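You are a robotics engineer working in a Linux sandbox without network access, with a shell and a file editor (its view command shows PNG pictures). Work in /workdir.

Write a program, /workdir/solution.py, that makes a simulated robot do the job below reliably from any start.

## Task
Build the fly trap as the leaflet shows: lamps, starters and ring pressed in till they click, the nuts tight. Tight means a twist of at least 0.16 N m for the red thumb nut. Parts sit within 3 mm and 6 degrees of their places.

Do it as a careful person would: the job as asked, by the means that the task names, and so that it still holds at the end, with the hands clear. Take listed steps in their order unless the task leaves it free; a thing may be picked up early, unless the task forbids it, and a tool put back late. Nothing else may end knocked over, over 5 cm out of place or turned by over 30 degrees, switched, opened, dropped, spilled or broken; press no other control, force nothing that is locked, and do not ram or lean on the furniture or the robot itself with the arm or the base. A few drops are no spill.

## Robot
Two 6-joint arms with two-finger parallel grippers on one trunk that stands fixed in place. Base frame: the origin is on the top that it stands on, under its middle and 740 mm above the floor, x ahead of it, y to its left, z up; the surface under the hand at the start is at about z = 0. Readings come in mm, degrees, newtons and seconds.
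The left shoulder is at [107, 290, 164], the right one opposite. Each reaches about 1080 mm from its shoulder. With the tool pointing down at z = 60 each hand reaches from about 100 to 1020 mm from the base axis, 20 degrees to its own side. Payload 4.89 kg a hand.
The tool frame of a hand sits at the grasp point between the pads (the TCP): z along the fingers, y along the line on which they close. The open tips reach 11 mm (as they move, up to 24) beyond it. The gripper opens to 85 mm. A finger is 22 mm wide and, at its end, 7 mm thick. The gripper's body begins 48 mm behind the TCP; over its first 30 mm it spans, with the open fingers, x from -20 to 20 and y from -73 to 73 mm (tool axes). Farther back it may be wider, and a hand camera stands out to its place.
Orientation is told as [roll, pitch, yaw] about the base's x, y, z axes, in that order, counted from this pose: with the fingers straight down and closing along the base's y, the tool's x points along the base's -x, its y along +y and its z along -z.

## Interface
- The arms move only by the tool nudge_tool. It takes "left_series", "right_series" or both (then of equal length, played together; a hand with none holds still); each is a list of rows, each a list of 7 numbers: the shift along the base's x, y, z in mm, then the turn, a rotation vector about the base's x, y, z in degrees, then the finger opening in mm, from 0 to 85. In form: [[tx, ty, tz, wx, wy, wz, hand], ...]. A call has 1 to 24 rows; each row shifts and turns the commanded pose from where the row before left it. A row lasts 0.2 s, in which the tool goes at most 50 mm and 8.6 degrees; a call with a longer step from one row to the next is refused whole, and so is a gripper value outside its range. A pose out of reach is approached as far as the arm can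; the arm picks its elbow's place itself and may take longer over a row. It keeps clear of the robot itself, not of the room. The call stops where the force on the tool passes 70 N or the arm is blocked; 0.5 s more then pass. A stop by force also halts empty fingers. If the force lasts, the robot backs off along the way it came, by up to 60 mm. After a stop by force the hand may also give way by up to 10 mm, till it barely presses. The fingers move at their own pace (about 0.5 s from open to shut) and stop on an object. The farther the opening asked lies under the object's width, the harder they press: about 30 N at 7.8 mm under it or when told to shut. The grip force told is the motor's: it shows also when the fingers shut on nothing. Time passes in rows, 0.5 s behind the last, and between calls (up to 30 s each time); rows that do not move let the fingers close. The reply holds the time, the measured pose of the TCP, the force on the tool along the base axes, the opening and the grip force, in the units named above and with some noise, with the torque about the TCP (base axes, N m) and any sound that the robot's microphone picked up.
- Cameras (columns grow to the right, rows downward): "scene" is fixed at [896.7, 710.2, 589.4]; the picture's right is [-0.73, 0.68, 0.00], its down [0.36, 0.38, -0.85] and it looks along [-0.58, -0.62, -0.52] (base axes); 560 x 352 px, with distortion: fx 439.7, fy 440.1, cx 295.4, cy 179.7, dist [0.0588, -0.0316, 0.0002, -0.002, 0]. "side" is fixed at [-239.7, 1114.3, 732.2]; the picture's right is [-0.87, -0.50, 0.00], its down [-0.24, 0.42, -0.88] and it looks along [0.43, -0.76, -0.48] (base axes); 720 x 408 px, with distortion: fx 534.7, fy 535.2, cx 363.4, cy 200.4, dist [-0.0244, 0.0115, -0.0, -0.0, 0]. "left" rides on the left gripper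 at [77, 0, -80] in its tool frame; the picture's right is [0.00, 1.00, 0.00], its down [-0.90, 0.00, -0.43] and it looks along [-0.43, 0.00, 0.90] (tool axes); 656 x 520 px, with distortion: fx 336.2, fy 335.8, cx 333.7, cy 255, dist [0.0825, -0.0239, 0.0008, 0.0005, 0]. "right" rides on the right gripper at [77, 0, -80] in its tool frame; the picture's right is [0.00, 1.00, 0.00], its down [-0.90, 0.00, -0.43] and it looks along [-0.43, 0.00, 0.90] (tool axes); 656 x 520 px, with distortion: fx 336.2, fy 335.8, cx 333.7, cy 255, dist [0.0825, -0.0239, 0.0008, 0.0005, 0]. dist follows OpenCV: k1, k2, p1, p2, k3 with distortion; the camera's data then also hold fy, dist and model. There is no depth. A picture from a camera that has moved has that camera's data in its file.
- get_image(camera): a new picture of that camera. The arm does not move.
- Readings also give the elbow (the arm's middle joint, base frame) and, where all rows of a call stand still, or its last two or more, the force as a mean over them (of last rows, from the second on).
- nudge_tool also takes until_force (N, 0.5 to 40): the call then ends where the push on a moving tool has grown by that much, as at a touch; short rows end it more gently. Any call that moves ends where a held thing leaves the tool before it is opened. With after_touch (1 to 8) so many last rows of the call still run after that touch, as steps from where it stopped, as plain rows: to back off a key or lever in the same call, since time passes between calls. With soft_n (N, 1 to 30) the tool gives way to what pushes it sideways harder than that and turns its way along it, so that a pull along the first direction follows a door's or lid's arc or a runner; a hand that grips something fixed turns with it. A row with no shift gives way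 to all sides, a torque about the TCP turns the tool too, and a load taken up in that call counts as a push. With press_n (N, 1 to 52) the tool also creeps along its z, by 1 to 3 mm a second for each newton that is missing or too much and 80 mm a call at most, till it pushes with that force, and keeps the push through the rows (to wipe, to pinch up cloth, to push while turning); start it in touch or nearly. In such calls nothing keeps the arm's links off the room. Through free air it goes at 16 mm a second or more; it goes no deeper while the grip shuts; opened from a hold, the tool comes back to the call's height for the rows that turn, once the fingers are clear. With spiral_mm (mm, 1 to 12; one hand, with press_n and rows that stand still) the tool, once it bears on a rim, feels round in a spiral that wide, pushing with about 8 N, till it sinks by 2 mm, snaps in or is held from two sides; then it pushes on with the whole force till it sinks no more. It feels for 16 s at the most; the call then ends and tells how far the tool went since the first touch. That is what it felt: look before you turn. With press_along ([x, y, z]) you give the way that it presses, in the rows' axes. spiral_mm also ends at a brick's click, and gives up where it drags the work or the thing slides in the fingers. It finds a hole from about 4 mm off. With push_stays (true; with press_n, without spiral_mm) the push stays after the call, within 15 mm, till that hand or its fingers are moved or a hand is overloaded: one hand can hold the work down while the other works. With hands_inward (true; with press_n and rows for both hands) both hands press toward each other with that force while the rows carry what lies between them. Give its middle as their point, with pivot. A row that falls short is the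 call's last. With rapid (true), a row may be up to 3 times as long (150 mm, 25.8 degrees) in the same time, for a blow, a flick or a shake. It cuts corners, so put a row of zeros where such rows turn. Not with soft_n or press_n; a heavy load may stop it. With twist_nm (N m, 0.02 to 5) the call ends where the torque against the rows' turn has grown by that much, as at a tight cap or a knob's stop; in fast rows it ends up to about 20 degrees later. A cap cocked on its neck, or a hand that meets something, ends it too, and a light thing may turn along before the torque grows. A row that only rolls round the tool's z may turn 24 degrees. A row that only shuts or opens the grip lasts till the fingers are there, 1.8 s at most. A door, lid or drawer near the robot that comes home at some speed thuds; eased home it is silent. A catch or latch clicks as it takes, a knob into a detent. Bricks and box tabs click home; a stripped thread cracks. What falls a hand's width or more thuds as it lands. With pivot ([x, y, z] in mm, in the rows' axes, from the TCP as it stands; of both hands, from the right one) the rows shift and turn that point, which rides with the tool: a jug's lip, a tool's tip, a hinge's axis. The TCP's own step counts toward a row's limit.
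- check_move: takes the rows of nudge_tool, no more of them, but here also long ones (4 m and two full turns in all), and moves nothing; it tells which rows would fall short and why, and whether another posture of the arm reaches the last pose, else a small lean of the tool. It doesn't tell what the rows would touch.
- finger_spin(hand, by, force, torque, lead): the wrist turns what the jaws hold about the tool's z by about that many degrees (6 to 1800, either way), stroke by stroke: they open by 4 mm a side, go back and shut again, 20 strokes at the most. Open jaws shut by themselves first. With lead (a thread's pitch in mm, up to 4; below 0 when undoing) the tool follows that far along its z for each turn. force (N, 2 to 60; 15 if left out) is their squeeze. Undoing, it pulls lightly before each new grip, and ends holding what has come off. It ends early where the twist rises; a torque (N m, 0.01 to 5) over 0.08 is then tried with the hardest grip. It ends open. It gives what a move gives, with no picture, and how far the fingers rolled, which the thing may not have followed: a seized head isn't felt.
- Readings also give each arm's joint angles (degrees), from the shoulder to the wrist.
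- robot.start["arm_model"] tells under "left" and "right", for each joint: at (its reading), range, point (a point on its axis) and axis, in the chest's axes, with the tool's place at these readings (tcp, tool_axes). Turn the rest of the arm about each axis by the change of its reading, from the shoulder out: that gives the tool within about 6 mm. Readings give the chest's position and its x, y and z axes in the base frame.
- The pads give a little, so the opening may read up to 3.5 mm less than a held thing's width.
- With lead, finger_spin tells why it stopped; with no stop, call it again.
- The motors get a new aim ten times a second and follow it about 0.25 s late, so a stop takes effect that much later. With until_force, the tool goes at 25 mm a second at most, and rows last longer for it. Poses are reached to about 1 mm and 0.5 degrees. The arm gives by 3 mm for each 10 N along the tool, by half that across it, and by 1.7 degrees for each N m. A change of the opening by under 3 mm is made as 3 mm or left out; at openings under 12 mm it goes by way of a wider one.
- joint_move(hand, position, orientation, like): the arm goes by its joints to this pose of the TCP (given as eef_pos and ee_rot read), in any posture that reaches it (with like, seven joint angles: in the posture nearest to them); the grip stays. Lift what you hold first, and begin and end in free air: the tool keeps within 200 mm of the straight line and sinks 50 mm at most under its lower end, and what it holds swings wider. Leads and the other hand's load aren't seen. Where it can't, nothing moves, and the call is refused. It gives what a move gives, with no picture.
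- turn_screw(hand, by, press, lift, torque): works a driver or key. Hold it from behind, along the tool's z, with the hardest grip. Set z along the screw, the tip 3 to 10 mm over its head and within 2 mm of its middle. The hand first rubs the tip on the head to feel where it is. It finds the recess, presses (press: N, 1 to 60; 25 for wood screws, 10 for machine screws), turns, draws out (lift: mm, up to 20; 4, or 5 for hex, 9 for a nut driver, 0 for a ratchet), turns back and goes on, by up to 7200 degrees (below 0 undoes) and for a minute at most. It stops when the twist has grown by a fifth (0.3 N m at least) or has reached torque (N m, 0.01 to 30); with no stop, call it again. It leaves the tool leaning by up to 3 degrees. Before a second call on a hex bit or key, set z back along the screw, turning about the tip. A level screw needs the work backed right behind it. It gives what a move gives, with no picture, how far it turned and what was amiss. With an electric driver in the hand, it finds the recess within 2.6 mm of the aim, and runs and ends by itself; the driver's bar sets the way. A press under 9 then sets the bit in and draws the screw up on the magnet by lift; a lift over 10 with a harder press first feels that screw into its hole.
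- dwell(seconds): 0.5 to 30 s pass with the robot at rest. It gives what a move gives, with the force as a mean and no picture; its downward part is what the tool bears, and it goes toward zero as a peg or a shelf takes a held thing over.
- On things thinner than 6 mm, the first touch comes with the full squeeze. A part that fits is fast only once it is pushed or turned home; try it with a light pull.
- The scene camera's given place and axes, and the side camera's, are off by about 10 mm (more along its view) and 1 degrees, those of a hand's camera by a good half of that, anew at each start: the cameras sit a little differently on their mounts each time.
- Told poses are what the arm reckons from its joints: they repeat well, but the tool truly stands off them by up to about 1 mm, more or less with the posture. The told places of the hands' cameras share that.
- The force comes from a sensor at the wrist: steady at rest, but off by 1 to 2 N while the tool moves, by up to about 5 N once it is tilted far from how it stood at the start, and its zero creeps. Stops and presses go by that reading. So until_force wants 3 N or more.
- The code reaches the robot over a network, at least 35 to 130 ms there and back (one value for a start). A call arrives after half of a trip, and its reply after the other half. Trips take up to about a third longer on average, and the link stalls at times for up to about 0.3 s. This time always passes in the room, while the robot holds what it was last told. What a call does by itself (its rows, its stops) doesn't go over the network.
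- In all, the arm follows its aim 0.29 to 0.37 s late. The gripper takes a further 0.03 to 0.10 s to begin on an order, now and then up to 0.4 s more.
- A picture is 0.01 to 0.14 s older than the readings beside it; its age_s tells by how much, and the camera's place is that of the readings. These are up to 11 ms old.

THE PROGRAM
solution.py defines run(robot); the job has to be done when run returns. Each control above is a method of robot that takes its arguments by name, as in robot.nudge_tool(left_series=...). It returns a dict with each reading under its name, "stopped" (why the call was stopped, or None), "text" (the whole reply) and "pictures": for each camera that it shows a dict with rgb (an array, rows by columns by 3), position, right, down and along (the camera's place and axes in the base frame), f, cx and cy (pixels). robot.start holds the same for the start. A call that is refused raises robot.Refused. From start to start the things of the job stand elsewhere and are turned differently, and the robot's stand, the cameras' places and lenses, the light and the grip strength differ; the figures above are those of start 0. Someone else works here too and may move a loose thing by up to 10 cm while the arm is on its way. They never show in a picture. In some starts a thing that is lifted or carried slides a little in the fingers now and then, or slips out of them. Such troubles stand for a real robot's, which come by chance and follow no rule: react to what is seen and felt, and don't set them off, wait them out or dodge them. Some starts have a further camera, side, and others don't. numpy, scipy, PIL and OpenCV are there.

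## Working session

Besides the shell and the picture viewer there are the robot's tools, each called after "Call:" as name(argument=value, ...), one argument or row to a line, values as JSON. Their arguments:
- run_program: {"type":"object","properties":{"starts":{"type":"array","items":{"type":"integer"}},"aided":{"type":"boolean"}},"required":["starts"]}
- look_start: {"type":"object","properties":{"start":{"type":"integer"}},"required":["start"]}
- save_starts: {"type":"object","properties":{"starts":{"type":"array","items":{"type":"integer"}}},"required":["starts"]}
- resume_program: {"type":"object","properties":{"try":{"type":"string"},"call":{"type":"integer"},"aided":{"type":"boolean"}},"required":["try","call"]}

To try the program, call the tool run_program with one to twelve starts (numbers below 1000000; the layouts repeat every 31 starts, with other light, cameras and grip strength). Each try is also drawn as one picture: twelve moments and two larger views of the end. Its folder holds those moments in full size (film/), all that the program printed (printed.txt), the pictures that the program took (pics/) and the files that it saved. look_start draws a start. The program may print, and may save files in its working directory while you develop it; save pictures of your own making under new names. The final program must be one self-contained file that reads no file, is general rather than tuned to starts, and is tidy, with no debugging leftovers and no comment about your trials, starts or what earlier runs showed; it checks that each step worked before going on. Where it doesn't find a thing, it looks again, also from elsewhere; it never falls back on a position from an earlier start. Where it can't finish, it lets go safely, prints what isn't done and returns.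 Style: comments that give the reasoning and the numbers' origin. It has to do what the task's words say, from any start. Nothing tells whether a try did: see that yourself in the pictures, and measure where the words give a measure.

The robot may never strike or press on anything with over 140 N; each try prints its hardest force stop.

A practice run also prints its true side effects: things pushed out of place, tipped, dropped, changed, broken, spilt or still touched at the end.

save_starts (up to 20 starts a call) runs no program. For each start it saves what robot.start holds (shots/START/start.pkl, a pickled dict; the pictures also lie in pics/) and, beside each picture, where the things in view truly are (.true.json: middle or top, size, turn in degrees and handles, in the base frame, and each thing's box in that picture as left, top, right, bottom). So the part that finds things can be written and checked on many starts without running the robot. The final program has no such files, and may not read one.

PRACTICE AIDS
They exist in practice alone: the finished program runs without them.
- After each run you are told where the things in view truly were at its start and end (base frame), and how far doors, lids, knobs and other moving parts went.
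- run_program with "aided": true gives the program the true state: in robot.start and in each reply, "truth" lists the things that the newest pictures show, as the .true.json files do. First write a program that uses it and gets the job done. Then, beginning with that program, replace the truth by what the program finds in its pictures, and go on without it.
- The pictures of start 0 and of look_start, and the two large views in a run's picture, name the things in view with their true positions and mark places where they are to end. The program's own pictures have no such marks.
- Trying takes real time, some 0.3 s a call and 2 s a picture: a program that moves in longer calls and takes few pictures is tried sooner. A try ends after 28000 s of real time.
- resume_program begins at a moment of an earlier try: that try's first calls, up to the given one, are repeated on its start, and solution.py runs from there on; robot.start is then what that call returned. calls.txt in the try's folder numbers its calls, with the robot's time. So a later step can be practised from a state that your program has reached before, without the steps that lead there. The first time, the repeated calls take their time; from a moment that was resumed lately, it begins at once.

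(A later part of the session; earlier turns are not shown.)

```bash
cd /workdir && cat src/c_shapes.py src/d_body.py src/e_arms.py
```

```text
# ----------------------------------------------------------------------------
# The kit. All sizes were measured on it with the calibrated hand cameras.
# Each part's frame has z up as it stands in the trap, and the origin under its middle.
# The base's x points from the tray's opening to the card, its y along the long side.
# ----------------------------------------------------------------------------
DECK = 45.0
ROD_TOP = 170.0
RODS = [(x, y) for x in (53.0, -53.0) for y in (93.0, -93.0)]
SOCKET_X, LAMP_Y, STARTER_Y, SLOT_X = -8.0, 26.8, 66.0, 27.9
WOOD = (0.6, 0.0, -0.6, 0)


def base_shape():
    marks = [rectangle(8.8, 3.0, DECK, -34.0, (k - 3.5) * 11.73, 2.9) for k in range(8)]    # vents
    marks += [rectangle(7.05, 8.95, DECK, SOCKET_X, y) for y in (LAMP_Y, -LAMP_Y)]
    marks += [circle(11.5, DECK, SOCKET_X, y) for y in (STARTER_Y, -STARTER_Y)]
    marks += [rectangle(10.4, 10.4, DECK, x, y) for x, y in RODS]
    marks += [rectangle(1.5, 65.7, DECK, SLOT_X)]
    pieces = [Mark(mark, DARK, [0]) for mark in marks] + [Hull(block(70, 110, 27, DECK, 2), BRIGHT, [0])]
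    pieces += [Hull(lathe((3, ROD_TOP - 14), (3, ROD_TOP), x=x, y=y), GREY, range(5)) for x, y in RODS]
    rods = [(x - 3, x + 3, y - 3, y + 3, DECK, ROD_TOP) for x, y in RODS]
    return Shape(pieces, Boxes.spanning((-70, 70, -110, 110, 0, DECK), *rods))


def tray_shape():
    box = np.vstack([rectangle(39.2, 43.8, 0.3, radius=4), rectangle(40, 45.1, 17, radius=4)])
    return Shape([Hull(box, ORANGE, [0]), Hull(block(12.8, 6.7, 0.5, 19.7, 1.5, x=-52.8), ORANGE, [1])],
                 Boxes.spanning((-40, 40, -45, 45, 0, 17), (-66, -40, -7, 7, 0, 20)))


def lamp_shape():
    tubes = [Hull(lathe((6, 27.3), (6, 96), (4.2, 100.5), (2.1, 102), y=y), BLUE, [2]) for y in (7.4, -7.4)]
    return Shape([Hull(block(6.7, 8.6, 0, 9.5, 0.7), GREY, [0]), Hull(block(9.2, 18, 9.5, 27.3, 2.5), GREY, [1])]
                 + tubes, Boxes.spanning((-6.5, 6.5, -8.5, 8.5, 0, 9.5), (-9.5, 9.5, -18, 18, 9.5, 27.3),
                                         (-6, 6, -13.4, 13.4, 27.3, 102)))


def starter_shape():
    return Shape([Hull(lathe((9, 0), (10.55, 1.5), (10.55, 34.5), (9, 36)), GREEN, [0])],
                 Boxes.spanning((-10.5, 10.5, -10.5, 10.5, 0, 36)))


def ring_shape():
    angles = np.radians(np.arange(-50, 231, 4))
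    line = np.c_[np.zeros(len(angles)), 13.9 * np.cos(angles), 33 + 13.9 * np.sin(angles)]
    return Shape([Hull(lathe((3.7, 0), (5, 2.5), (5, 13.8)), DARK, [0]),
                  Hull(lathe((8.8, 13.8), (8.8, 18.2)), DARK, [1]), Tube(line, 3.3, DARK, [2])],
                 Boxes.spanning((-5, 5, -5, 5, 0, 13.8), (-8, 8, -8, 8, 13.8, 18.2), (-3.3, 3.3, -16, 16, 19.5, 50)))


def nut_shape():
    bore = (-1.0, 0.0, 0.0, 0)
    return Shape([Hull(lathe((11.6, 0.4), (11.6, 14.3)), RED, [0]), Mark(circle(3.1, 14.5), bore, [0]),
                  Mark(circle(3.1, 0)[::-1], bore, [0])], Boxes.spanning((-11, 11, -11, 11, 0, 15)))


def post_shape():
    side = np.array([[10, -9.5, 0], [10, -2.65, 0], [6, -2.65, 0], [6, 2.65, 0], [10, 2.65, 0], [10, 9.5, 0]])
    section = np.vstack([apply(turn(z=90 * k), side) for k in range(4)])
    ends = [Mark(section + 112 * Z, GREY, [0]), Mark(circle(3.4, 112), DARK, [0]),
            Mark(section[::-1], GREY, [0]), Mark(circle(3.4, 0)[::-1], DARK, [0])]
    return Shape(ends + [Hull(block(9.9, 9.9, 0, 112), GREY, [0])], Boxes.spanning((-10, 10, -10, 10, 0, 112)))


def panel_shape(thickness, width, height, tint):
    return Shape([Hull(block(thickness / 2, width / 2, 0, height), tint, [0])],
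                 Boxes.spanning((-thickness / 2, thickness / 2, -width / 2, width / 2, 0, height)))


def roof_shape():
    pieces = [Hull(block(71.8, 111.8, 0, 4), GREY, [0]), Mark(circle(5.4, 23), DARK, [0, 1])]
    pieces += [Mark(circle(3.5, 4, x, y), DARK, [0]) for x, y in RODS]
    return Shape(pieces, Boxes.spanning((-72, 72, -112, 112, 0, 4), (-22, 22, -60, 60, 4, 23)))


def board_shape(half_x, half_y, height):
    return Shape([Hull(block(half_x, half_y, 0, height, 2), WOOD, [0])],
                 Boxes.spanning((-half_x, half_x, -half_y, half_y, 0, height)))


def easel_shape():
    """The leaflet, 425 x 297 mm, leans back by 30 degrees; its stand fills the room behind.
    Only its lowest 40 mm are looked for, since the rest smears on a map of the table."""
    lean = shift(-11, 0, 5) @ turn(y=30)
    face = Boxes.spanning((-1, 8, -213, 213, -5, 40), (-1, 60, -213, 213, 40, 298)).at(lean)
    return Shape([Hull(apply(lean, block(0.5, 212.5, 0, 40)), BRIGHT, [0, 2])],
                 face + Boxes.spanning((55, 190, -213, 213, 0, 110)))


SHAPES = {
    "base": base_shape(), "tray": tray_shape(), "lamp": lamp_shape(), "starter": starter_shape(),
    "card": panel_shape(3, 130, 105, YELLOW), "post": post_shape(),
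    "wide grille": panel_shape(4, 172, 106, DARK), "narrow grille": panel_shape(4, 92, 106, DARK),
    "roof": roof_shape(), "nut": nut_shape(), "ring": ring_shape(),
    "panel board": board_shape(67.5, 117.6, 22), "post board": board_shape(24.5, 124.4, 17),
    "block": board_shape(19.5, 19.5, 20), "easel": easel_shape(),
}
# The two racks: a board, and where the parts stand in it.
RACKS = {
    "panel rack": [("panel board", shift()), ("card", shift(-18, 0, 6)), ("narrow grille", shift(-54, 61, 6)),
                   ("narrow grille", shift(-54, -61, 6)), ("wide grille", shift(18, 0, 6)),
                   ("wide grille", shift(54, 0, 6))],
    "post rack": [("post board", shift())] + [("post", shift(0, y, 16)) for y in (2, 38, 74, 110)],
}


def rack_shape(kind, tell_tales):
    """A full rack. The board looks the same turned half round; the tell-tale marks on its load don't."""
    board = SHAPES[RACKS[kind][0][0]]
    return Shape(board.pieces + tell_tales, sum((SHAPES[part].boxes.at(pose) for part, pose in RACKS[kind]), Boxes()))


SHAPES["panel rack"] = rack_shape("panel rack", [Hull(block(1.5, 65, 60, 111, x=-18), YELLOW, range(6))])
SHAPES["post rack"] = rack_shape("post rack", [Mark(rectangle(8, 9, 16, y=y), DARK, [0]) for y in (-35, -95)]
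                                 + [Mark(circle(3.4, 128, y=y), DARK, range(5)) for y in (2, 38, 74, 110)])


class Thing:
    """A part or a piece of furniture. `on_base` is its pose in the base's frame once it is built in."""

    def __init__(self, kind, pose):
        self.kind, self.shape, self.pose = kind, SHAPES[kind], pose
        self.on_base = None

    def boxes(self):
        return self.shape.boxes.at(self.pose)

    def middle(self):
        corners = self.shape.boxes.corners()
        return apply(self.pose, (corners.min(0) + corners.max(0)) / 2)
# ----------------------------------------------------------------------------
# The robot's body. Link lengths and joint ranges come from robot.start["arm_model"],
# the gripper's outline from pictures of one hand taken by the other.
# ----------------------------------------------------------------------------
DOWN = np.diag([-1.0, 1.0, -1.0, 1.0])                      # the tool at roll, pitch, yaw 0
MOUNT = shift(77, 0, -80) @ turn(y=-25.5) @ turn(z=90)      # a hand camera's nominal pose in the tool frame
UPPER_ARM, FOREARM, SIDE_STEP, WRIST_LINK, WRIST_TO_TCP = 425.0, 392.0, 134.0, 100.0, 242.0
# A few degrees inside the true ranges; the fifth joint also stays 25 degrees from its singular ends.
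JOINT_LOW = np.array([-165, -90, 10, -60, 25, -170.0])
JOINT_HIGH = np.array([165, 108, 160, 268, 155, 170.0])
# The camera mast between the arms leans back by 13 degrees, and may bear a head.
MAST = (Boxes.spanning((-105, 48, -48, 48, 0, 125), (-200, -40, -70, 70, 760, 900))
        + Boxes.spanning((-22, 22, -22, 22, 0, 760)).at(shift(-5, 0, 110) @ turn(y=-13)))
TABLE_NEAR, TABLE_FAR, TABLE_WIDTH = -50.0, 750.0, 1300.0


def tip_reach(opening):
    """How far the fingertips stand beyond the TCP: they swing on 57.5 mm links, from 11 mm open to 24 mm shut."""
    return math.sqrt(57.5 ** 2 - (opening / 2 - 5.65) ** 2) - 33.1


def finger_boxes(opening):
    tip, inner = tip_reach(opening), opening / 2
    return Boxes.spanning(*[(-11, 11, s * inner, s * (inner + 13.5), tip - 38, tip) for s in (1, -1)])


def hand_boxes(opening):
    """The gripper behind its fingers: linkage, palm, body, and (last) the camera and the box opposite it."""
    tip, inner = tip_reach(opening), opening / 2
    linkage = [(-19, 19, s * inner, s * (inner + wide), tip - back, tip - front)
               for s in (1, -1) for wide, front, back in ((29, 38, 55), (42, 55, 72))]
    return Boxes.spanning(*linkage, (-20, 20, -73, 73, -100, -48), (-38, 38, -38, 38, -165, -95),
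                          (-62, -20, -19, 19, -120, -74), (30, 106, -19, 19, -130, -74))


def pads_shape(opening):
    """The two finger pads as the hand's own camera sees them; their front corners are cut off by 3 mm."""
    tip, inner = tip_reach(opening), opening / 2
    side = [(11, tip - 37.5), (11, tip - 3.5), (10, tip - 1), (7.5, tip)]
    pads = [Hull([(a * x, s * y, z) for x, z in side for a in (1, -1) for y in (inner, inner + 7)], GREY, [k])
            for k, s in enumerate((1, -1))]
    spans = [(-11, 11, s * inner, s * (inner + 7), tip - 38, tip) for s in (1, -1)]
    spans += [(-10, 10, s * (inner + 7), s * (inner + 14), tip - 38, tip - 3) for s in (1, -1)]
    return Shape(pads, Boxes.spanning(*spans) + hand_boxes(opening)[:4])


def balls_along(start, end, radius):
    count = 2 + int(norm(end - start) / (0.7 * radius))
    return np.c_[np.linspace(start, end, count), np.full(count, radius)]


class Posture:
    """An arm at given joint angles. `sign` is 1 for the left arm and -1 for its mirror image on the right."""

    def __init__(self, sign, joints):
        self.sign, self.joints = sign, np.array(joints, float)
        pan, shoulder, elbow, wrist, bend, roll = self.joints
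        swing = turn(z=-sign * pan)
        ahead, inward = swing[:3, 0], -sign * swing[:3, 1]
        pitched = swing @ turn(y=shoulder + elbow - wrist)
        self.tool = pitched @ turn(x=sign * (bend - 90)) @ turn(z=sign * roll) @ DOWN

        def leaning(angle):
            return math.sin(math.radians(angle)) * ahead + math.cos(math.radians(angle)) * Z

        root = np.array([60.0, 420.0 * sign, 164.0])
        knee = root + UPPER_ARM * leaning(shoulder)
        end = knee + FOREARM * leaning(shoulder + elbow)
        link, point = pitched[:3, 0], self.tool[:3, 2]
        centre = end + SIDE_STEP * inward + WRIST_LINK * link
        self.tool[:3, 3] = centre + WRIST_TO_TCP * point
        # Column, shoulder and upper arm; elbow and forearm; the three wrist housings.
        self.links = [(root - 150 * Z, root + 10 * Z, 66), (root, root + 145 * inward, 62),
                      (root + 138 * inward, knee + 138 * inward, 52),
                      (knee + 145 * inward, knee + 10 * inward, 60), (knee + 7 * inward, end + 7 * inward, 42),
                      (end - 10 * inward, end + SIDE_STEP * inward, 43),
                      (end + SIDE_STEP * inward - 20 * link, centre, 43), (centre - 20 * point, centre + 90 * point, 43)]

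    @staticmethod
    def reaching(sign, tool):
        """The elbow-up posture with the tool at this pose, or None."""
        wrist = tool[:3, 3] - WRIST_TO_TCP * tool[:3, 2] - [60.0, 420.0 * sign, 164.0]
        radius = math.hypot(wrist[0], wrist[1])
        if radius < SIDE_STEP + 25:
            return None
        swing = heading(wrist) + sign * math.degrees(math.asin(SIDE_STEP / radius))
        rest = turn(z=-swing) @ tool @ DOWN
        pitch = math.atan2(rest[0, 2], rest[2, 2])
        bend = -math.degrees(math.asin(np.clip(rest[1, 2], -1, 1)))
        roll = math.degrees(math.atan2(rest[1, 0], rest[1, 1]))
        out = math.sqrt(radius ** 2 - SIDE_STEP ** 2) - WRIST_LINK * math.cos(pitch)
        up = wrist[2] + WRIST_LINK * math.sin(pitch)
        cosine = (out ** 2 + up ** 2 - UPPER_ARM ** 2 - FOREARM ** 2) / (2 * UPPER_ARM * FOREARM)
        if abs(cosine) >= 1:
            return None
        elbow = math.acos(cosine)
        shoulder = math.atan2(out, up) - math.atan2(FOREARM * math.sin(elbow), UPPER_ARM + FOREARM * cosine)
        joints = np.array([wrap(-sign * swing), *np.degrees([shoulder, elbow, shoulder + elbow - pitch]),
                           90 + sign * bend, sign * roll])
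        return Posture(sign, joints) if ((joints > JOINT_LOW) & (joints < JOINT_HIGH)).all() else None

    def balls(self, first=0, last=8):
        return np.vstack([balls_along(*link) for link in self.links[first:last]])

    def boxes(self):
        """The links as boxes, to tell what they hide from a camera."""
        starts, ends, radii = (np.array(column, float) for column in zip(*self.links))
        along = unit(ends - starts)
        across = unit(np.cross(along, [0.48, 0.6, 0.64]))
        return Boxes((starts + ends) / 2, np.c_[radii, radii, norm(ends - starts, axis=1) / 2 + radii],
                     np.stack([across, np.cross(along, across), along], axis=2))


def ball_gap(one, two):
    return (norm(one[:, None, :3] - two[None, :, :3], axis=2) - one[:, None, 3] - two[None, :, 3]).min()
# ----------------------------------------------------------------------------
# Moving one arm
# ----------------------------------------------------------------------------
FAST = 46.0             # mm a row, just under the 50 that a row may go
DEGREES_PER_MM = 0.175  # a row of 46 mm may turn by 8 degrees, just under the limit of 8.6
MOST_ROWS = 24


class Trouble(Exception):
    """A step did not go as meant. Whoever catches it looks again and tries anew."""


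class NoWay(Trouble):
    """An arm can't get to where it should be; nothing was touched."""


def step_between(start, end):
    """Shift and rotation vector from one pose to another, as a row wants them."""
    return np.r_[end[:3, 3] - start[:3, 3], rotation_between(start, end)]


def stepped(pose, step):
    return frame(pose[:3, 3] + step[:3], turn(*step[3:])[:3, :3] @ pose[:3, :3])


def effort(start, end):
    """Length of a move in mm, where a turn counts as the shift that takes as long."""
    step = step_between(start, end)
    return max(norm(step[:3]), norm(step[3:]) / DEGREES_PER_MM)


def straight(start, end, spacing):
    step = step_between(start, end)
    return [stepped(start, part * step) for part in np.linspace(0, 1, 2 + int(effort(start, end) / spacing))]


def resampled(poses, pace):
    """Poses at most `pace` apart along a path. Long rows start and end gently, or the lagging arm cuts corners."""
    ends = np.r_[0, np.cumsum([effort(a, b) + 1e-6 for a, b in zip(poses, poses[1:])])]
    for count in itertools.count(math.ceil(ends[-1] / pace)):
        rank = np.minimum(np.arange(count), np.arange(count)[::-1])
        shares = np.minimum(1, (rank + 0.7) / 1.7) if pace > 10 else np.ones(count)
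        if shares.sum() * pace >= ends[-1]:
            break
    places = np.interp(np.cumsum(shares) / shares.sum() * ends[-1], ends, np.arange(len(poses)))
    before = np.minimum(places.astype(int), len(poses) - 2)
    return [stepped(poses[k], (place - k) * step_between(poses[k], poses[k + 1])) for k, place in zip(before, places)]


class Arm:
    """One arm with its gripper and camera. `tool` is its measured pose, and `aim` the pose that rows start from."""

    def __init__(self, robot, name, sign):
        self.robot, self.name, self.sign = robot, name, sign
        self.other = None
        self.camera_fix = np.zeros(6)       # how the camera truly sits on its mount
        self.held = self.hold = None        # the thing in the fingers, and how it was taken
        self.grip = None                    # its pose in the tool frame
        self.sounds = ""
        self.read(robot.start)
        self.aim, self.asked = self.tool, self.opening

    def read(self, reply):
        def told(what):
            return np.array(reply[f"{self.name}_{what}"], float)

        self.tool = frame(told("eef_pos"), Rotation.from_euler("xyz", told("ee_rot"), degrees=True).as_matrix()) @ DOWN
        self.opening = float(np.clip(told("opening"), 0, 85))
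        self.force = told("mean force" if f"{self.name}_mean force" in reply else "ft_force")
        self.torque = told("wrist_torque")
        self.posture = Posture(self.sign, np.delete(told("joint angles"), 2))    # the third reading is a dummy
        if self.held:
            self.held.pose = self.tool @ self.grip

    def call(self, control, **arguments):
        try:
            reply = getattr(self.robot, control)(**arguments)
        except self.robot.Refused as refusal:
            raise Trouble(f"{control} was refused: {refusal}") from refusal
        self.read(reply)
        self.other.read(reply)
        self.sounds += reply["text"]
        return reply

    def nudge(self, steps, **options):
        """Plays these steps; returns why the call was stopped, or None."""
        rows = [[float(value) for value in (*step, self.asked)] for step in steps]
        stopped = self.call("nudge_tool", **{f"{self.name}_series": rows}, **options)["stopped"]
        for step in steps:
            self.aim = stepped(self.aim, step)
        # The joints stick, and scatter the tool by half a millimetre about its aim. Making up for all of that
        # in the next move would double the scatter, so only a part of it is believed.
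        lost = stopped or effort(self.aim, self.tool) > 5
        self.aim = stepped(self.aim, (1.0 if lost else 0.3) * step_between(self.aim, self.tool))
        return stopped

    def follow(self, legs, pace=FAST, **options):
        """Runs along paths of poses, with a short rest between them; returns why it was stopped, or None."""
        steps = []
        for leg in legs:
            poses = [leg[0]] + resampled(leg, pace)
            steps += [np.zeros(6)] * bool(steps) + [step_between(a, b) for a, b in zip(poses, poses[1:])]
        for part in np.array_split(steps, math.ceil(len(steps) / MOST_ROWS)):
            stopped = self.nudge(part, **options)
            if stopped:
                return stopped
        return None

    def glide(self, goal, pace=20.0):
        """Goes straight through free air."""
        stopped = self.follow([[self.aim, goal]], pace)
        if stopped:
            raise Trouble(f"the {self.name} arm was {stopped}")

    def feel(self, goal, force, pace):
        """Goes straight until the push has grown by `force`; tells whether it did."""
        return bool(self.follow([[self.aim, goal]], pace, until_force=force))

    def open_to(self, opening):
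        self.asked = float(np.clip(opening, 0, 85))
        self.nudge([np.zeros(6)])

    def body(self, opening=None):
        """The hand and what it holds, in the tool frame."""
        opening = self.opening if opening is None else opening
        boxes = finger_boxes(opening) + hand_boxes(opening)
        return boxes + self.held.shape.boxes.at(self.grip) if self.held else boxes

    def look(self):
        self.nudge(np.zeros((2, 6)))    # after a move the arm creeps on for most of a second
        picture = self.robot.get_image(camera=self.name)["pictures"][self.name]
        # The camera's told axes are steadier than the tool's angles, which come rounded to 0.1 degree.
        axes = Rotation.from_matrix(np.column_stack([picture[key] for key in ("right", "down", "along")]))
        tool = frame(self.tool[:3, 3], axes.as_matrix() @ MOUNT[:3, :3].T)
        shot = Shot(picture, tool @ MOUNT @ displaced(self.camera_fix), tool, self.opening)
        shot.arm = self
        # What the robot itself hides; the camera's own box is the hand's last.
        shot.robot = (self.posture.boxes()[:5] + self.other.posture.boxes()
                      + (finger_boxes(self.opening) + hand_boxes(self.opening)[:-1]).at(tool)
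                      + (finger_boxes(self.other.opening) + hand_boxes(self.other.opening)).at(self.other.tool))
        return shot

    def tool_for_eye(self, eye):
        return eye @ inv(MOUNT @ displaced(self.camera_fix))
```

```bash
cd /workdir && cat src/f_paths.py src/g_finding.py src/h_survey.py
```

```text
# ----------------------------------------------------------------------------
# Finding a way. The robot keeps clear of itself but not of the room, so every path is checked here first.
# ----------------------------------------------------------------------------
TRAVEL_GAP = 14.0   # mm kept in fast moves, which lag and cut corners by several mm
LINK_GAP = 8.0      # mm more for the arms' links, whose outlines are only roughly known


class Space:
    """What an arm must keep clear of: these boxes, and the other arm in a given posture."""

    def __init__(self, boxes, other_posture, other_body=None):
        self.fixed = boxes
        # Without a body, the other arm is taken to give way, and only its column counts.
        self.balls = other_posture.balls(0, 1 if other_body is None else 8)
        self.hand = Boxes() if other_body is None else other_body.at(other_posture.tool)

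    def gap(self, posture, body, enough=40.0):
        """The least gap of an arm whose hand and load are `body`, looked for up to `enough`."""
        if posture is None:
            return -math.inf
        hand, links = body.at(posture.tool), posture.balls(1)
        rough = min(self.fixed.gap_to_balls(links), self.hand.gap_to_balls(links), ball_gap(links, self.balls),
                    hand.gap_to_balls(self.balls), hand.gap_to_balls(posture.balls(0, 6)),
                    ball_gap(posture.balls(5), posture.balls(0, 3)) + LINK_GAP)
        return min(rough - LINK_GAP, hand.gap(self.fixed + self.hand, enough))

    def least_gap(self, sign, poses, body, enough=40.0, give_up=0.0):
        """The least gap along a path of tool poses; a jump in the joints counts as no way at all."""
        least, last = enough, None
        for pose in poses:
            posture = Posture.reaching(sign, pose)
            if posture is None or (last is not None and abs(posture.joints - last.joints).max() > 30):
                return -math.inf
            least, last = min(least, self.gap(posture, body, enough)), posture
            if least < give_up:
                break
        return least


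def swung(start, end):
    """Tool poses along the straight line between two postures' joint angles."""
    count = 2 + int((abs(end.joints - start.joints) * [1, 1, 0.8, 0.5, 0.5, 0.4]).max() / 2.5)
    return [Posture(start.sign, joints).tool for joints in np.linspace(start.joints, end.joints, count)]


def raised(posture, height):
    """The posture with the tool lifted straight up to this height, or as near to it as the arm reaches."""
    for lift in np.arange(height - posture.tool[2, 3], 10, -40):
        higher = Posture.reaching(posture.sign, shift(z=lift) @ posture.tool)
        if higher:
            return higher
    return posture


def find_way(space, start, end, body):
    """Legs of tool poses from one posture to another, or None. It tries the direct way, then ways over the
    top of everything, then detours through postures picked at random."""
    def leg(a, b, poses):
        # Near its ends a way may be as tight as those ends are.
        need = min(TRAVEL_GAP, tightest if a is start or b is end else TRAVEL_GAP)
        return poses if space.least_gap(start.sign, poses, body, need + 1, need) >= need else None

    def upright_leg(a, b):
        return [] if a is b else leg(a, b, straight(a.tool, b.tool, 20))

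    def across(a, b):
        return leg(a, b, straight(a.tool, b.tool, 25)) or leg(a, b, swung(a, b))

    tightest = max(1.0, min(space.gap(start, body), space.gap(end, body)) - 1.5)
    if tightest >= TRAVEL_GAP - 1.5 or effort(start.tool, end.tool) < 60:
        direct = across(start, end)
        if direct:
            return [direct]
    ups, downs = [(start, [])], [(end, [])]
    for height in (240, 310, 390, 480):
        up, down = raised(start, height), raised(end, height)
        rise, sink = upright_leg(start, up), upright_leg(down, end)
        ups += [(up, rise)] * bool(rise)
        downs += [(down, sink)] * bool(sink)
        middle = rise is not None and sink is not None and across(up, down)
        if middle:
            return [poses for poses in (rise, middle, sink) if poses]
    chance = np.random.default_rng(0)
    for attempt in range(80):
        (up, rise), (down, sink) = ups[chance.integers(len(ups))], downs[chance.integers(len(downs))]
        joints = (up.joints + down.joints) / 2 + chance.normal(0, 0.5 + attempt / 60, 6) * [35, 25, 25, 25, 15, 40]
        via = Posture.reaching(start.sign, Posture(start.sign, np.clip(joints, JOINT_LOW + 1, JOINT_HIGH - 1)).tool)
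        if space.gap(via, body) >= TRAVEL_GAP:
            there = leg(up, via, swung(up, via))
            onward = there and leg(via, down, swung(via, down))
            if onward:
                return [poses for poses in (rise, there, onward, sink) if poses]
    return None


def parking_places(arm):
    """Postures with the hand high and hanging down, those that point outward and ahead first."""
    places = []
    for pan in (-10, 15, -35, -60, 45, -90, 75, -120, -150, 105, 135):
        for shoulder, elbow in ((-20, 95), (-35, 115), (5, 70)):
            roll = np.clip(arm.posture.joints[5], -100, 100)
            places.append(Posture(arm.sign, [pan, shoulder, elbow, shoulder + elbow, 90, roll]))
    return places


class Workshop:
    """Both arms and all that is known to stand on the table."""

    def __init__(self, robot):
        self.left, self.right = Arm(robot, "left", 1), Arm(robot, "right", -1)
        self.left.other, self.right.other = self.right, self.left
        self.arms = [self.left, self.right]
        self.things, self.base = [], None
        # Until they are seen, the wall is taken to be as near as the right arm's foot allows,
        # and all room up to the height of the trap and of the leaflet counts as taken.
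        self.wall = -505.0
        self.unseen = Boxes.spanning(*[(x, 800, -800, 800, 0, z) for x, z in ((245, 130), (290, 180), (560, 270))])

    def table(self):
        return TABLE_NEAR, TABLE_FAR, self.wall, self.wall + TABLE_WIDTH

    def standing(self, but=()):
        return [thing for thing in self.things if thing not in (self.left.held, self.right.held, *but)]

    def boxes(self, but=(), top=0.0):
        room = Boxes.spanning((-900, 1200, -900, 900, -60, top), (-900, 1500, -1200, self.wall, 0, 1500))
        return sum((thing.boxes() for thing in self.standing(but)), room + MAST + self.unseen)

    def blinds(self, but=()):
        return sum((thing.boxes() for thing in self.things if thing not in but), Boxes())

    def space(self, arm, but=(), other_gives_way=False, top=0.0):
        return Space(self.boxes(but, top), arm.other.posture, None if other_gives_way else arm.other.body())

    def go(self, arm, goal):
        """Travels with the other arm where it is; tells whether there was a way."""
        if effort(arm.tool, goal.tool) < 3:
            return True
        space = self.space(arm)
        legs = space.gap(goal, arm.body()) > 0 and find_way(space, arm.posture, goal, arm.body())
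        if not legs:
            return False
        legs[0][0] = arm.aim
        stopped = arm.follow(legs)
        if stopped or effort(arm.tool, goal.tool) > 15:
            raise Trouble(f"the {arm.name} arm did not arrive ({stopped})")
        return True

    def parkings(self, arm, postures, body):
        """Where the other arm can wait while this one takes these postures."""
        other, boxes = arm.other, self.boxes()
        spaces = [Space(boxes, posture, body) for posture in postures]
        for place in parking_places(other):
            if all(space.gap(place, other.body()) > 18 for space in spaces):
                yield place

    def travel(self, arm, tool, then=()):
        """Brings the tool to a pose. The other arm gives way if need be, also for the poses that come next."""
        postures = [Posture.reaching(arm.sign, pose) for pose in (tool, *then)]
        if not all(postures):
            raise NoWay(f"out of the {arm.name} arm's reach")
        apart = Space(Boxes(), arm.other.posture, arm.other.body())
        if all(apart.gap(posture, arm.body()) > TRAVEL_GAP for posture in postures) and self.go(arm, postures[0]):
            return
        for place in itertools.islice(self.parkings(arm, postures, arm.body()), 6):
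            if self.go(arm.other, place) and self.go(arm, postures[0]):
                return
        raise NoWay(f"no way for the {arm.name} arm")

    def park(self, arm):
        free = (place for place in parking_places(arm) if self.space(arm).gap(place, arm.body()) > 18)
        return any(self.go(arm, place) for place in itertools.islice(free, 8))
# ----------------------------------------------------------------------------
# Finding things: colour on a map of the table gives a guess, the edges give the pose
# ----------------------------------------------------------------------------
# Hue range (degrees) and saturation range of each material, once the table has been balanced to grey.
COLOURS = {"red": (-12, 10, 0.35, 1), "orange": (13, 26, 0.55, 1), "wood": (26, 38, 0.3, 0.8),
           "green": (120, 165, 0.25, 1), "blue": (218, 250, 0.14, 1), "cream": (5, 55, 0.06, 0.2)}
STANDING = np.eye(4)


def lying(tilt, at, height):
    """A part on its side, tipped by `tilt`, with the point `at` mm up its axis this high over the origin."""
    return shift(z=height) @ turn(y=tilt) @ shift(z=-at)


# Colour, the pieces of the shape that have it, and the ways in which the thing rests on the table.
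LOOKS = {
    "base": ("cream", [17], [STANDING]), "roof": ("cream", [0], [STANDING]), "easel": ("cream", [0], [STANDING]),
    "panel rack": ("wood", [0], [STANDING]), "post rack": ("wood", [0], [STANDING]), "block": ("wood", [0], [STANDING]),
    "tray": ("orange", [0, 1], [STANDING]), "nut": ("red", [0], [STANDING, lying(90, 7.5, 11.6)]),
    "lamp": ("blue", [2, 3], [lying(93, 64, 7.6)]), "starter": ("green", [0], [lying(90, 18, 10.5), STANDING]),
    "ring": ("dark", [0, 1, 2], [lying(101.5, 33, 5.8)]),
}


def covered(shot, boxes):
    """Mask of the picture's pixels that these boxes cover."""
    mask = np.zeros((shot.height, shot.width), np.uint8)
    lattice = np.array(list(itertools.product(np.linspace(-1, 1, 4), repeat=3)))
    seen = boxes.at(inv(shot.eye))
    for middle, half, axes in zip(seen.middles, seen.halves, seen.axes):
        points = (lattice * half) @ axes.T + middle
        points = points[points[:, 2] > 8]
        if len(points) > 2:
            cv2.fillConvexPoly(mask, cv2.convexHull(np.rint(shot.pixels(points)).astype(np.int32)), 1)
    return mask > 0


def colour_votes(shot, colour):
    """For each pixel: 1 where it has this colour, -1 on the bare table, 0 on anything else."""
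    hue, saturation, value = cv2.split(cv2.cvtColor(cv2.GaussianBlur(shot.rgb, (0, 0), 0.7), cv2.COLOR_RGB2HSV))
    if colour == "dark":
        has = (value < 0.55) & (saturation < 0.3)
    else:
        first, last, least, most = COLOURS[colour]
        has = ((hue - first) % 360 < last - first) & (saturation > least) & (saturation <= most)
        has &= value > (0.85 if colour == "cream" else 0.2)
    return np.where(has, 1, np.where((saturation < 0.1) & (value > 0.6), -1, 0)).astype(np.float32)


def vote_map(shots, colour, blinds, xs, ys, level):
    """The shots' votes on a grid at this height. Steep views weigh most, as tall things smear in flat ones."""
    grid = np.stack([*np.meshgrid(xs, ys, indexing="ij"), np.full((len(xs), len(ys)), level)], -1)
    votes, weights = np.zeros((2, len(xs), len(ys)), np.float32)
    for shot in shots:
        seen = apply(inv(shot.eye), grid)
        pixels = shot.pixels(seen).astype(np.float32)
        free = (~covered(shot, shot.robot + blinds)).astype(np.float32)
        layers = cv2.remap(np.dstack([colour_votes(shot, colour) * free, free]), pixels, None, cv2.INTER_LINEAR)
        weight = (seen[..., 2] > 20) * ((shot.eye[2, 3] - level) / norm(seen, axis=-1)) ** 6
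        votes += layers[..., 0] * weight
        weights += layers[..., 1] * weight
    return votes / np.maximum(weights, 1e-4)


def stencil(pieces, pose, cell, radius):
    """The pieces seen from above: their inside sums to 1, and a rim around them to -0.5."""
    size = math.ceil(radius / cell) + 4
    inside = np.zeros((2 * size + 1, 2 * size + 1), np.uint8)
    for piece in pieces:
        points = piece.line if isinstance(piece, Tube) else piece.points
        spots = np.rint((apply(pose, points)[:, 1::-1] / cell + size) * 16).astype(np.int32)
        if isinstance(piece, Tube):
            cv2.polylines(inside, [spots], True, 1, max(1, round(1.6 * piece.radius / cell)), shift=4)
        else:
            cv2.fillConvexPoly(inside, cv2.convexHull(spots), 1, shift=4)
    rim = cv2.dilate(inside, np.ones((7, 7), np.uint8)) - inside
    return (inside / inside.sum() - 0.5 * rim / rim.sum()).astype(np.float32)


def guesses(kind, shots, blinds, area):
    """Poses at which the colour's outline fits the kind, best first, with the grid's cell and angle step."""
    colour, which, rests = LOOKS[kind]
    pieces = [SHAPES[kind].pieces[k] for k in which]
    found = []
    for rest in rests:
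        points = apply(rest, np.vstack([p.line if isinstance(p, Tube) else p.points for p in pieces]))
        radius = norm(points[:, :2], axis=1).max() + 4
        cell = float(np.clip(radius / 24, 1.5, 5))
        step = 360 / (4 * math.ceil(min(radius / cell, 30) / 2.5))
        xs, ys = np.arange(area[0], area[1], cell), np.arange(area[2], area[3], cell)
        votes = vote_map(shots, colour, blinds, xs, ys, 0.25 * points[:, 2].min() + 0.75 * points[:, 2].max())
        angles = np.arange(0, 360, step)
        stencils = [stencil(pieces, turn(z=angle) @ rest, cell, radius) for angle in angles]
        size = len(stencils[0]) // 2
        # Only the patches that have some of the colour are worth matching.
        patches = cv2.dilate((cv2.blur(np.maximum(votes, 0), (4, 4)) > 0.4).astype(np.uint8), np.ones((size, size)))
        padded = np.pad(votes, size)
        for j0, i0, wide, high, _ in cv2.connectedComponentsWithStats(patches)[2][1:]:
            patch = padded[i0:i0 + high + 2 * size, j0:j0 + wide + 2 * size]
            scores = np.array([cv2.matchTemplate(patch, s, cv2.TM_CCORR) for s in stencils])
            peaks = scores == maximum_filter(scores, (int(70 / step) | 1, size | 1, size | 1), mode="wrap")
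            found += [(scores[k, i, j], shift(xs[i0 + i], ys[j0 + j]) @ turn(z=angles[k]) @ rest, cell, step)
                      for k, i, j in np.argwhere(peaks & (scores > 0.55))]
    return sorted(found, key=lambda guess: -guess[0])


def moved_about(pivot, values):
    return frame(pivot) @ displaced(values) @ frame(-pivot)


def fit_resting(thing, shots, blinds, reach=0.0, angle=0.0, sigma=None):
    """Fits a thing that lies or stands where it is thought to, within `reach` mm and `angle` degrees, as the first
    shot sees it. The others may differ by 1 mm, as the two arms do. It moves the thing there and returns the fit."""
    def job(k, shot):
        def place(values):
            slack = values[3 + 3 * k:6 + 3 * k] if k else np.zeros(3)
            return seen @ moved_about(middle + slack, values) @ frame(slack) @ pose

        seen = inv(shot.eye)
        return shot, thing.shape, place, (shot.robot + blinds).at(seen)

    pose, middle = thing.pose, thing.middle()
    sweep = {k: (span, span / steps) for k, span, steps in ((0, reach, 8), (1, reach, 8), (5, angle, 5)) if span}
    sigma = sigma or (10 + reach, 10 + reach, 0.4, 0.15, 0.15, 10 + angle)
    fit = Fit([job(k, shot) for k, shot in enumerate(shots)], [*sigma] + [0.8] * (3 * len(shots) - 3), sweep)
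    thing.pose = moved_about(middle, fit.values) @ pose
    return fit


def best_views(thing, shots, blinds, count):
    """The shots that show most of the thing, and largest."""
    def worth(shot):
        points = thing.boxes().grown(-2).corners()
        points = points[points[:, 2] >= np.median(points[:, 2])]
        free = shot.inside(shot.project(points), 3) & ~(shot.robot + blinds).hide(shot.eye[:3, 3], points).any(0)
        return free.mean() ** 2 / norm(shot.eye[:3, 3] - thing.middle())

    worths = [worth(shot) for shot in shots]
    return [shots[k] for k in np.argsort(worths)[::-1][:count] if worths[k] > 0.3 * max(worths)]


def find(kind, count, shots, known, area, sigma=None):
    """Up to `count` things of this kind in the area that aren't among the known ones."""
    blinds = sum((thing.boxes() for thing in known), Boxes())
    tried = []
    for score, pose, cell, step in guesses(kind, shots, blinds, area)[:6 + 8 * count]:
        thing = Thing(kind, pose)
        views = best_views(thing, shots, blinds, 4 if kind in RACKS else 2)
        if views:
            fit = fit_resting(thing, views, blinds, 3 * cell, step, sigma)
            if fit.count >= 15 and fit.share > 0.55:
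                tried.append((fit.share + 0.3 * score, thing))
    found = []
    for _, thing in sorted(tried, key=lambda entry: -entry[0]):
        if len(found) < count and thing.boxes().gap(sum((other.boxes() for other in found), blinds)) > -4:
            found.append(thing)
    return found
# ----------------------------------------------------------------------------
# The survey of the table, and the cameras' calibration on the base
# ----------------------------------------------------------------------------
# Large things come first: once they are known, they can't be mistaken for the small ones.
KIT = {"roof": 1, "easel": 1, "panel rack": 1, "post rack": 1, "tray": 1, "lamp": 2, "starter": 2, "nut": 4,
       "block": 1, "ring": 1}
UNCALIBRATED = (20, 20, 15, 1.5, 1.5, 15)    # a mount is off by up to 15 mm and 1 degree


def eye_on(target, azimuth, tilt, distance):
    """A camera pose that looks at the target, toward this heading and `tilt` degrees off straight down."""
    return frame(target) @ turn(z=azimuth) @ turn(y=-tilt) @ DOWN @ turn(z=90) @ shift(z=-distance)


def view(shop, arm, eye):
    """A shot from this camera pose, or None where the arm can't get there."""
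    tool = arm.tool_for_eye(eye)
    if shop.space(arm, other_gives_way=True).gap(Posture.reaching(arm.sign, tool), arm.body(85)) < TRAVEL_GAP:
        return None
    if not arm.held:
        arm.asked = 85.0    # open fingers leave the middle of the picture free
    try:
        shop.travel(arm, tool)
    except NoWay:
        return None
    return arm.look()


def measure_table(shop, shot):
    """The table's left edge stands out against the dark floor; the wall runs along its right edge."""
    ys = np.arange(380, 950, 2.0)
    floor = vote_map([shot], "dark", Boxes(), np.arange(60, 460, 8.0), ys, 0).mean(0)
    edge = np.cumsum(floor).argmin()
    if floor[edge:edge + 30].mean() > 0.3:
        shop.wall = min(shop.wall, ys[edge] - TABLE_WIDTH + 12)
        return True
    return False


def calibrate(shop, arm):
    """Finds how the camera sits on its mount. Seen from all round, the base's many edges only stay in one place
    if the mount is right; the hand's own finger pads tie the camera to the tool."""
    base, deck = shop.base, apply(shop.base.pose, (0, 0, DECK))
    shots, sightings = [], []
    for aside, azimuth, tilt, distance in (((0, 0), 0, 0, 290), ((40, 0), 0, 38, 290), ((0, 0), -75, 20, 290),
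                                           ((0, 90), -20, 10, 330), ((0, -90), 20, 20, 330), ((0, 0), 90, 22, 290)):
        target = deck + [aside[0], arm.sign * aside[1], 0]
        shot = view(shop, arm, eye_on(target, arm.sign * azimuth, tilt, distance))
        if shot is None:
            continue
        seen = inv(shot.eye) @ base.pose
        pivot = apply(seen, (0, 0, DECK))
        fit = Fit([(shot, base.shape, lambda v: moved_about(pivot, v) @ seen, shot.robot.at(inv(shot.eye)))],
                  (20, 20, 20, 2, 2, 2), {0: (24, 1.2), 1: (24, 1.2), 2: (20, 4)})
        if fit.share > 0.75:
            shots.append(shot)
            sightings.append(moved_about(pivot, fit.values) @ seen)
    if len(shots) < 4:
        raise Trouble(f"the {arm.name} camera did not see the base often enough to be calibrated")

    def placed(values):
        return moved_about(deck, (*values[6:9], 0, 0, values[9])) @ level

    def seen_in(shot):
        return lambda values: inv(shot.tool @ MOUNT @ displaced(values[:6])) @ placed(values)

    def misfit(values):
        corners = rectangle(60, 100, DECK)
        return np.ravel([apply(seen_in(s)(values), corners) - apply(seen, corners) for s, seen in zip(shots, sightings)])

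    level = shift(*base.pose[:2, 3]) @ turn(z=heading(base.pose[:3, 0]))
    jobs = [(shot, base.shape, seen_in(shot), shot.robot.at(inv(shot.eye))) for shot in shots]
    jobs += [(shot, pads_shape(shot.opening), lambda v: inv(MOUNT @ displaced(v[:6])), Boxes()) for shot in shots[:2]]
    fit = Fit(jobs, (15, 15, 15, 2, 2, 2, 30, 30, 1.0, 5), start=least_squares(misfit, np.zeros(10)).x)
    if min(fit.shares[:len(shots)]) < 0.7:
        raise Trouble(f"the {arm.name} camera's views of the base disagree")
    arm.camera_fix, base.pose = fit.values[:6], placed(fit.values)
    return shots


def lookouts(shop):
    """Camera poses that between them show the whole table, the most telling first.
    The later ones peer in between the arms' feet, and behind the racks and the base."""
    middle = shop.wall + TABLE_WIDTH / 2
    for arm, x, y, azimuth, tilt in (
            (shop.left, 480, middle + 290, 0, 0), (shop.right, 330, middle - 300, 0, 0),
            (shop.left, 200, 250, -60, 0), (shop.right, 200, -250, 60, 0), (shop.left, 620, middle + 100, 0, 20),
            (shop.right, 130, 250, 90, 25), (shop.left, 130, -250, -90, 25), (shop.left, 480, middle + 500, 0, 0),
            (shop.left, 380, middle - 450, -70, 25), (shop.right, 420, middle - 420, -30, 15),
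            (shop.left, 330, middle + 200, -90, 0), (shop.right, 330, middle, 90, 0)):
        yield arm, eye_on((x, y, 0), azimuth, tilt, 500)


def first_look(shop):
    """Measures the table, finds the base and calibrates both cameras; returns all the shots taken."""
    for arm in shop.arms:
        arm.glide(shift(z=max(5.0, 380 - arm.tool[2, 3])) @ arm.tool, FAST)
    shots = []
    for y in (420, 560, 300):
        shots.append(view(shop, shop.left, eye_on((300, y, 0), 0, 0, 540)))
        if shots[-1] and measure_table(shop, shots[-1]):
            break
    middle = shop.wall + TABLE_WIDTH / 2
    for x, y in ((340, 40), (340, 220), (480, 40), (340, -150)):
        shots.append(view(shop, shop.left, eye_on((x, middle + y, 0), 0, 0, 520)))
        found = shots[-1] and find("base", 1, shots[-1:], [], shop.table(), UNCALIBRATED)
        if found:
            shop.base = found[0]
            break
    else:
        raise Trouble("the base is nowhere to be seen")
    shop.things.append(shop.base)
    shots = [shot for shot in shots if shot] + calibrate(shop, shop.left) + calibrate(shop, shop.right)
    for shot in shots:
        shot.eye = shot.tool @ MOUNT @ displaced(shot.arm.camera_fix)
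    return shots


def survey(shop):
    """Finds everything on the table, taking further views for as long as something is missing."""
    shots = first_look(shop)
    missing = dict(KIT)
    for count, (arm, eye) in enumerate(lookouts(shop)):
        shot = view(shop, arm, eye)
        shots += [shot] * bool(shot)
        if count == 0 or not shot:
            continue
        for kind in KIT:
            if missing[kind]:
                found = find(kind, missing[kind], shots, shop.things, shop.table())
                missing[kind] -= len(found)
                for thing in found:
                    shop.things += [Thing(part, thing.pose @ pose) for part, pose in RACKS.get(kind, [(kind, STANDING)])]
        if not any(missing.values()):
            break
    if any(missing[kind] for kind in ("easel", *RACKS)):
        raise Trouble("the racks and the leaflet were not all found, so the arms can't be moved safely")
    shop.unseen = Boxes()


def close_look(shop, points, azimuths, tilts, distances, but=(), arms=None):
    """A shot that shows these points, from the first free one of the viewpoints, or None."""
    target, blinds = np.mean(points, axis=0), shop.blinds(but).grown(-0.5)
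    arms = arms or sorted((arm for arm in shop.arms if not arm.held), key=lambda arm: -arm.sign * target[1])
    ranks = itertools.product(*(enumerate(choices) for choices in (azimuths, tilts, distances)))
    for (_, azimuth), (_, tilt), (_, distance) in sorted(ranks, key=lambda trio: sum(rank for rank, _ in trio)):
        eye = eye_on(target, azimuth, tilt, distance)
        if blinds.hide(eye[:3, 3], points).any(0).mean() < 0.2:
            for arm in arms:
                shot = view(shop, arm, eye)
                if shot and shot.robot.hide(shot.eye[:3, 3], points).any(0).mean() < 0.2:
                    return shot
    return None
```

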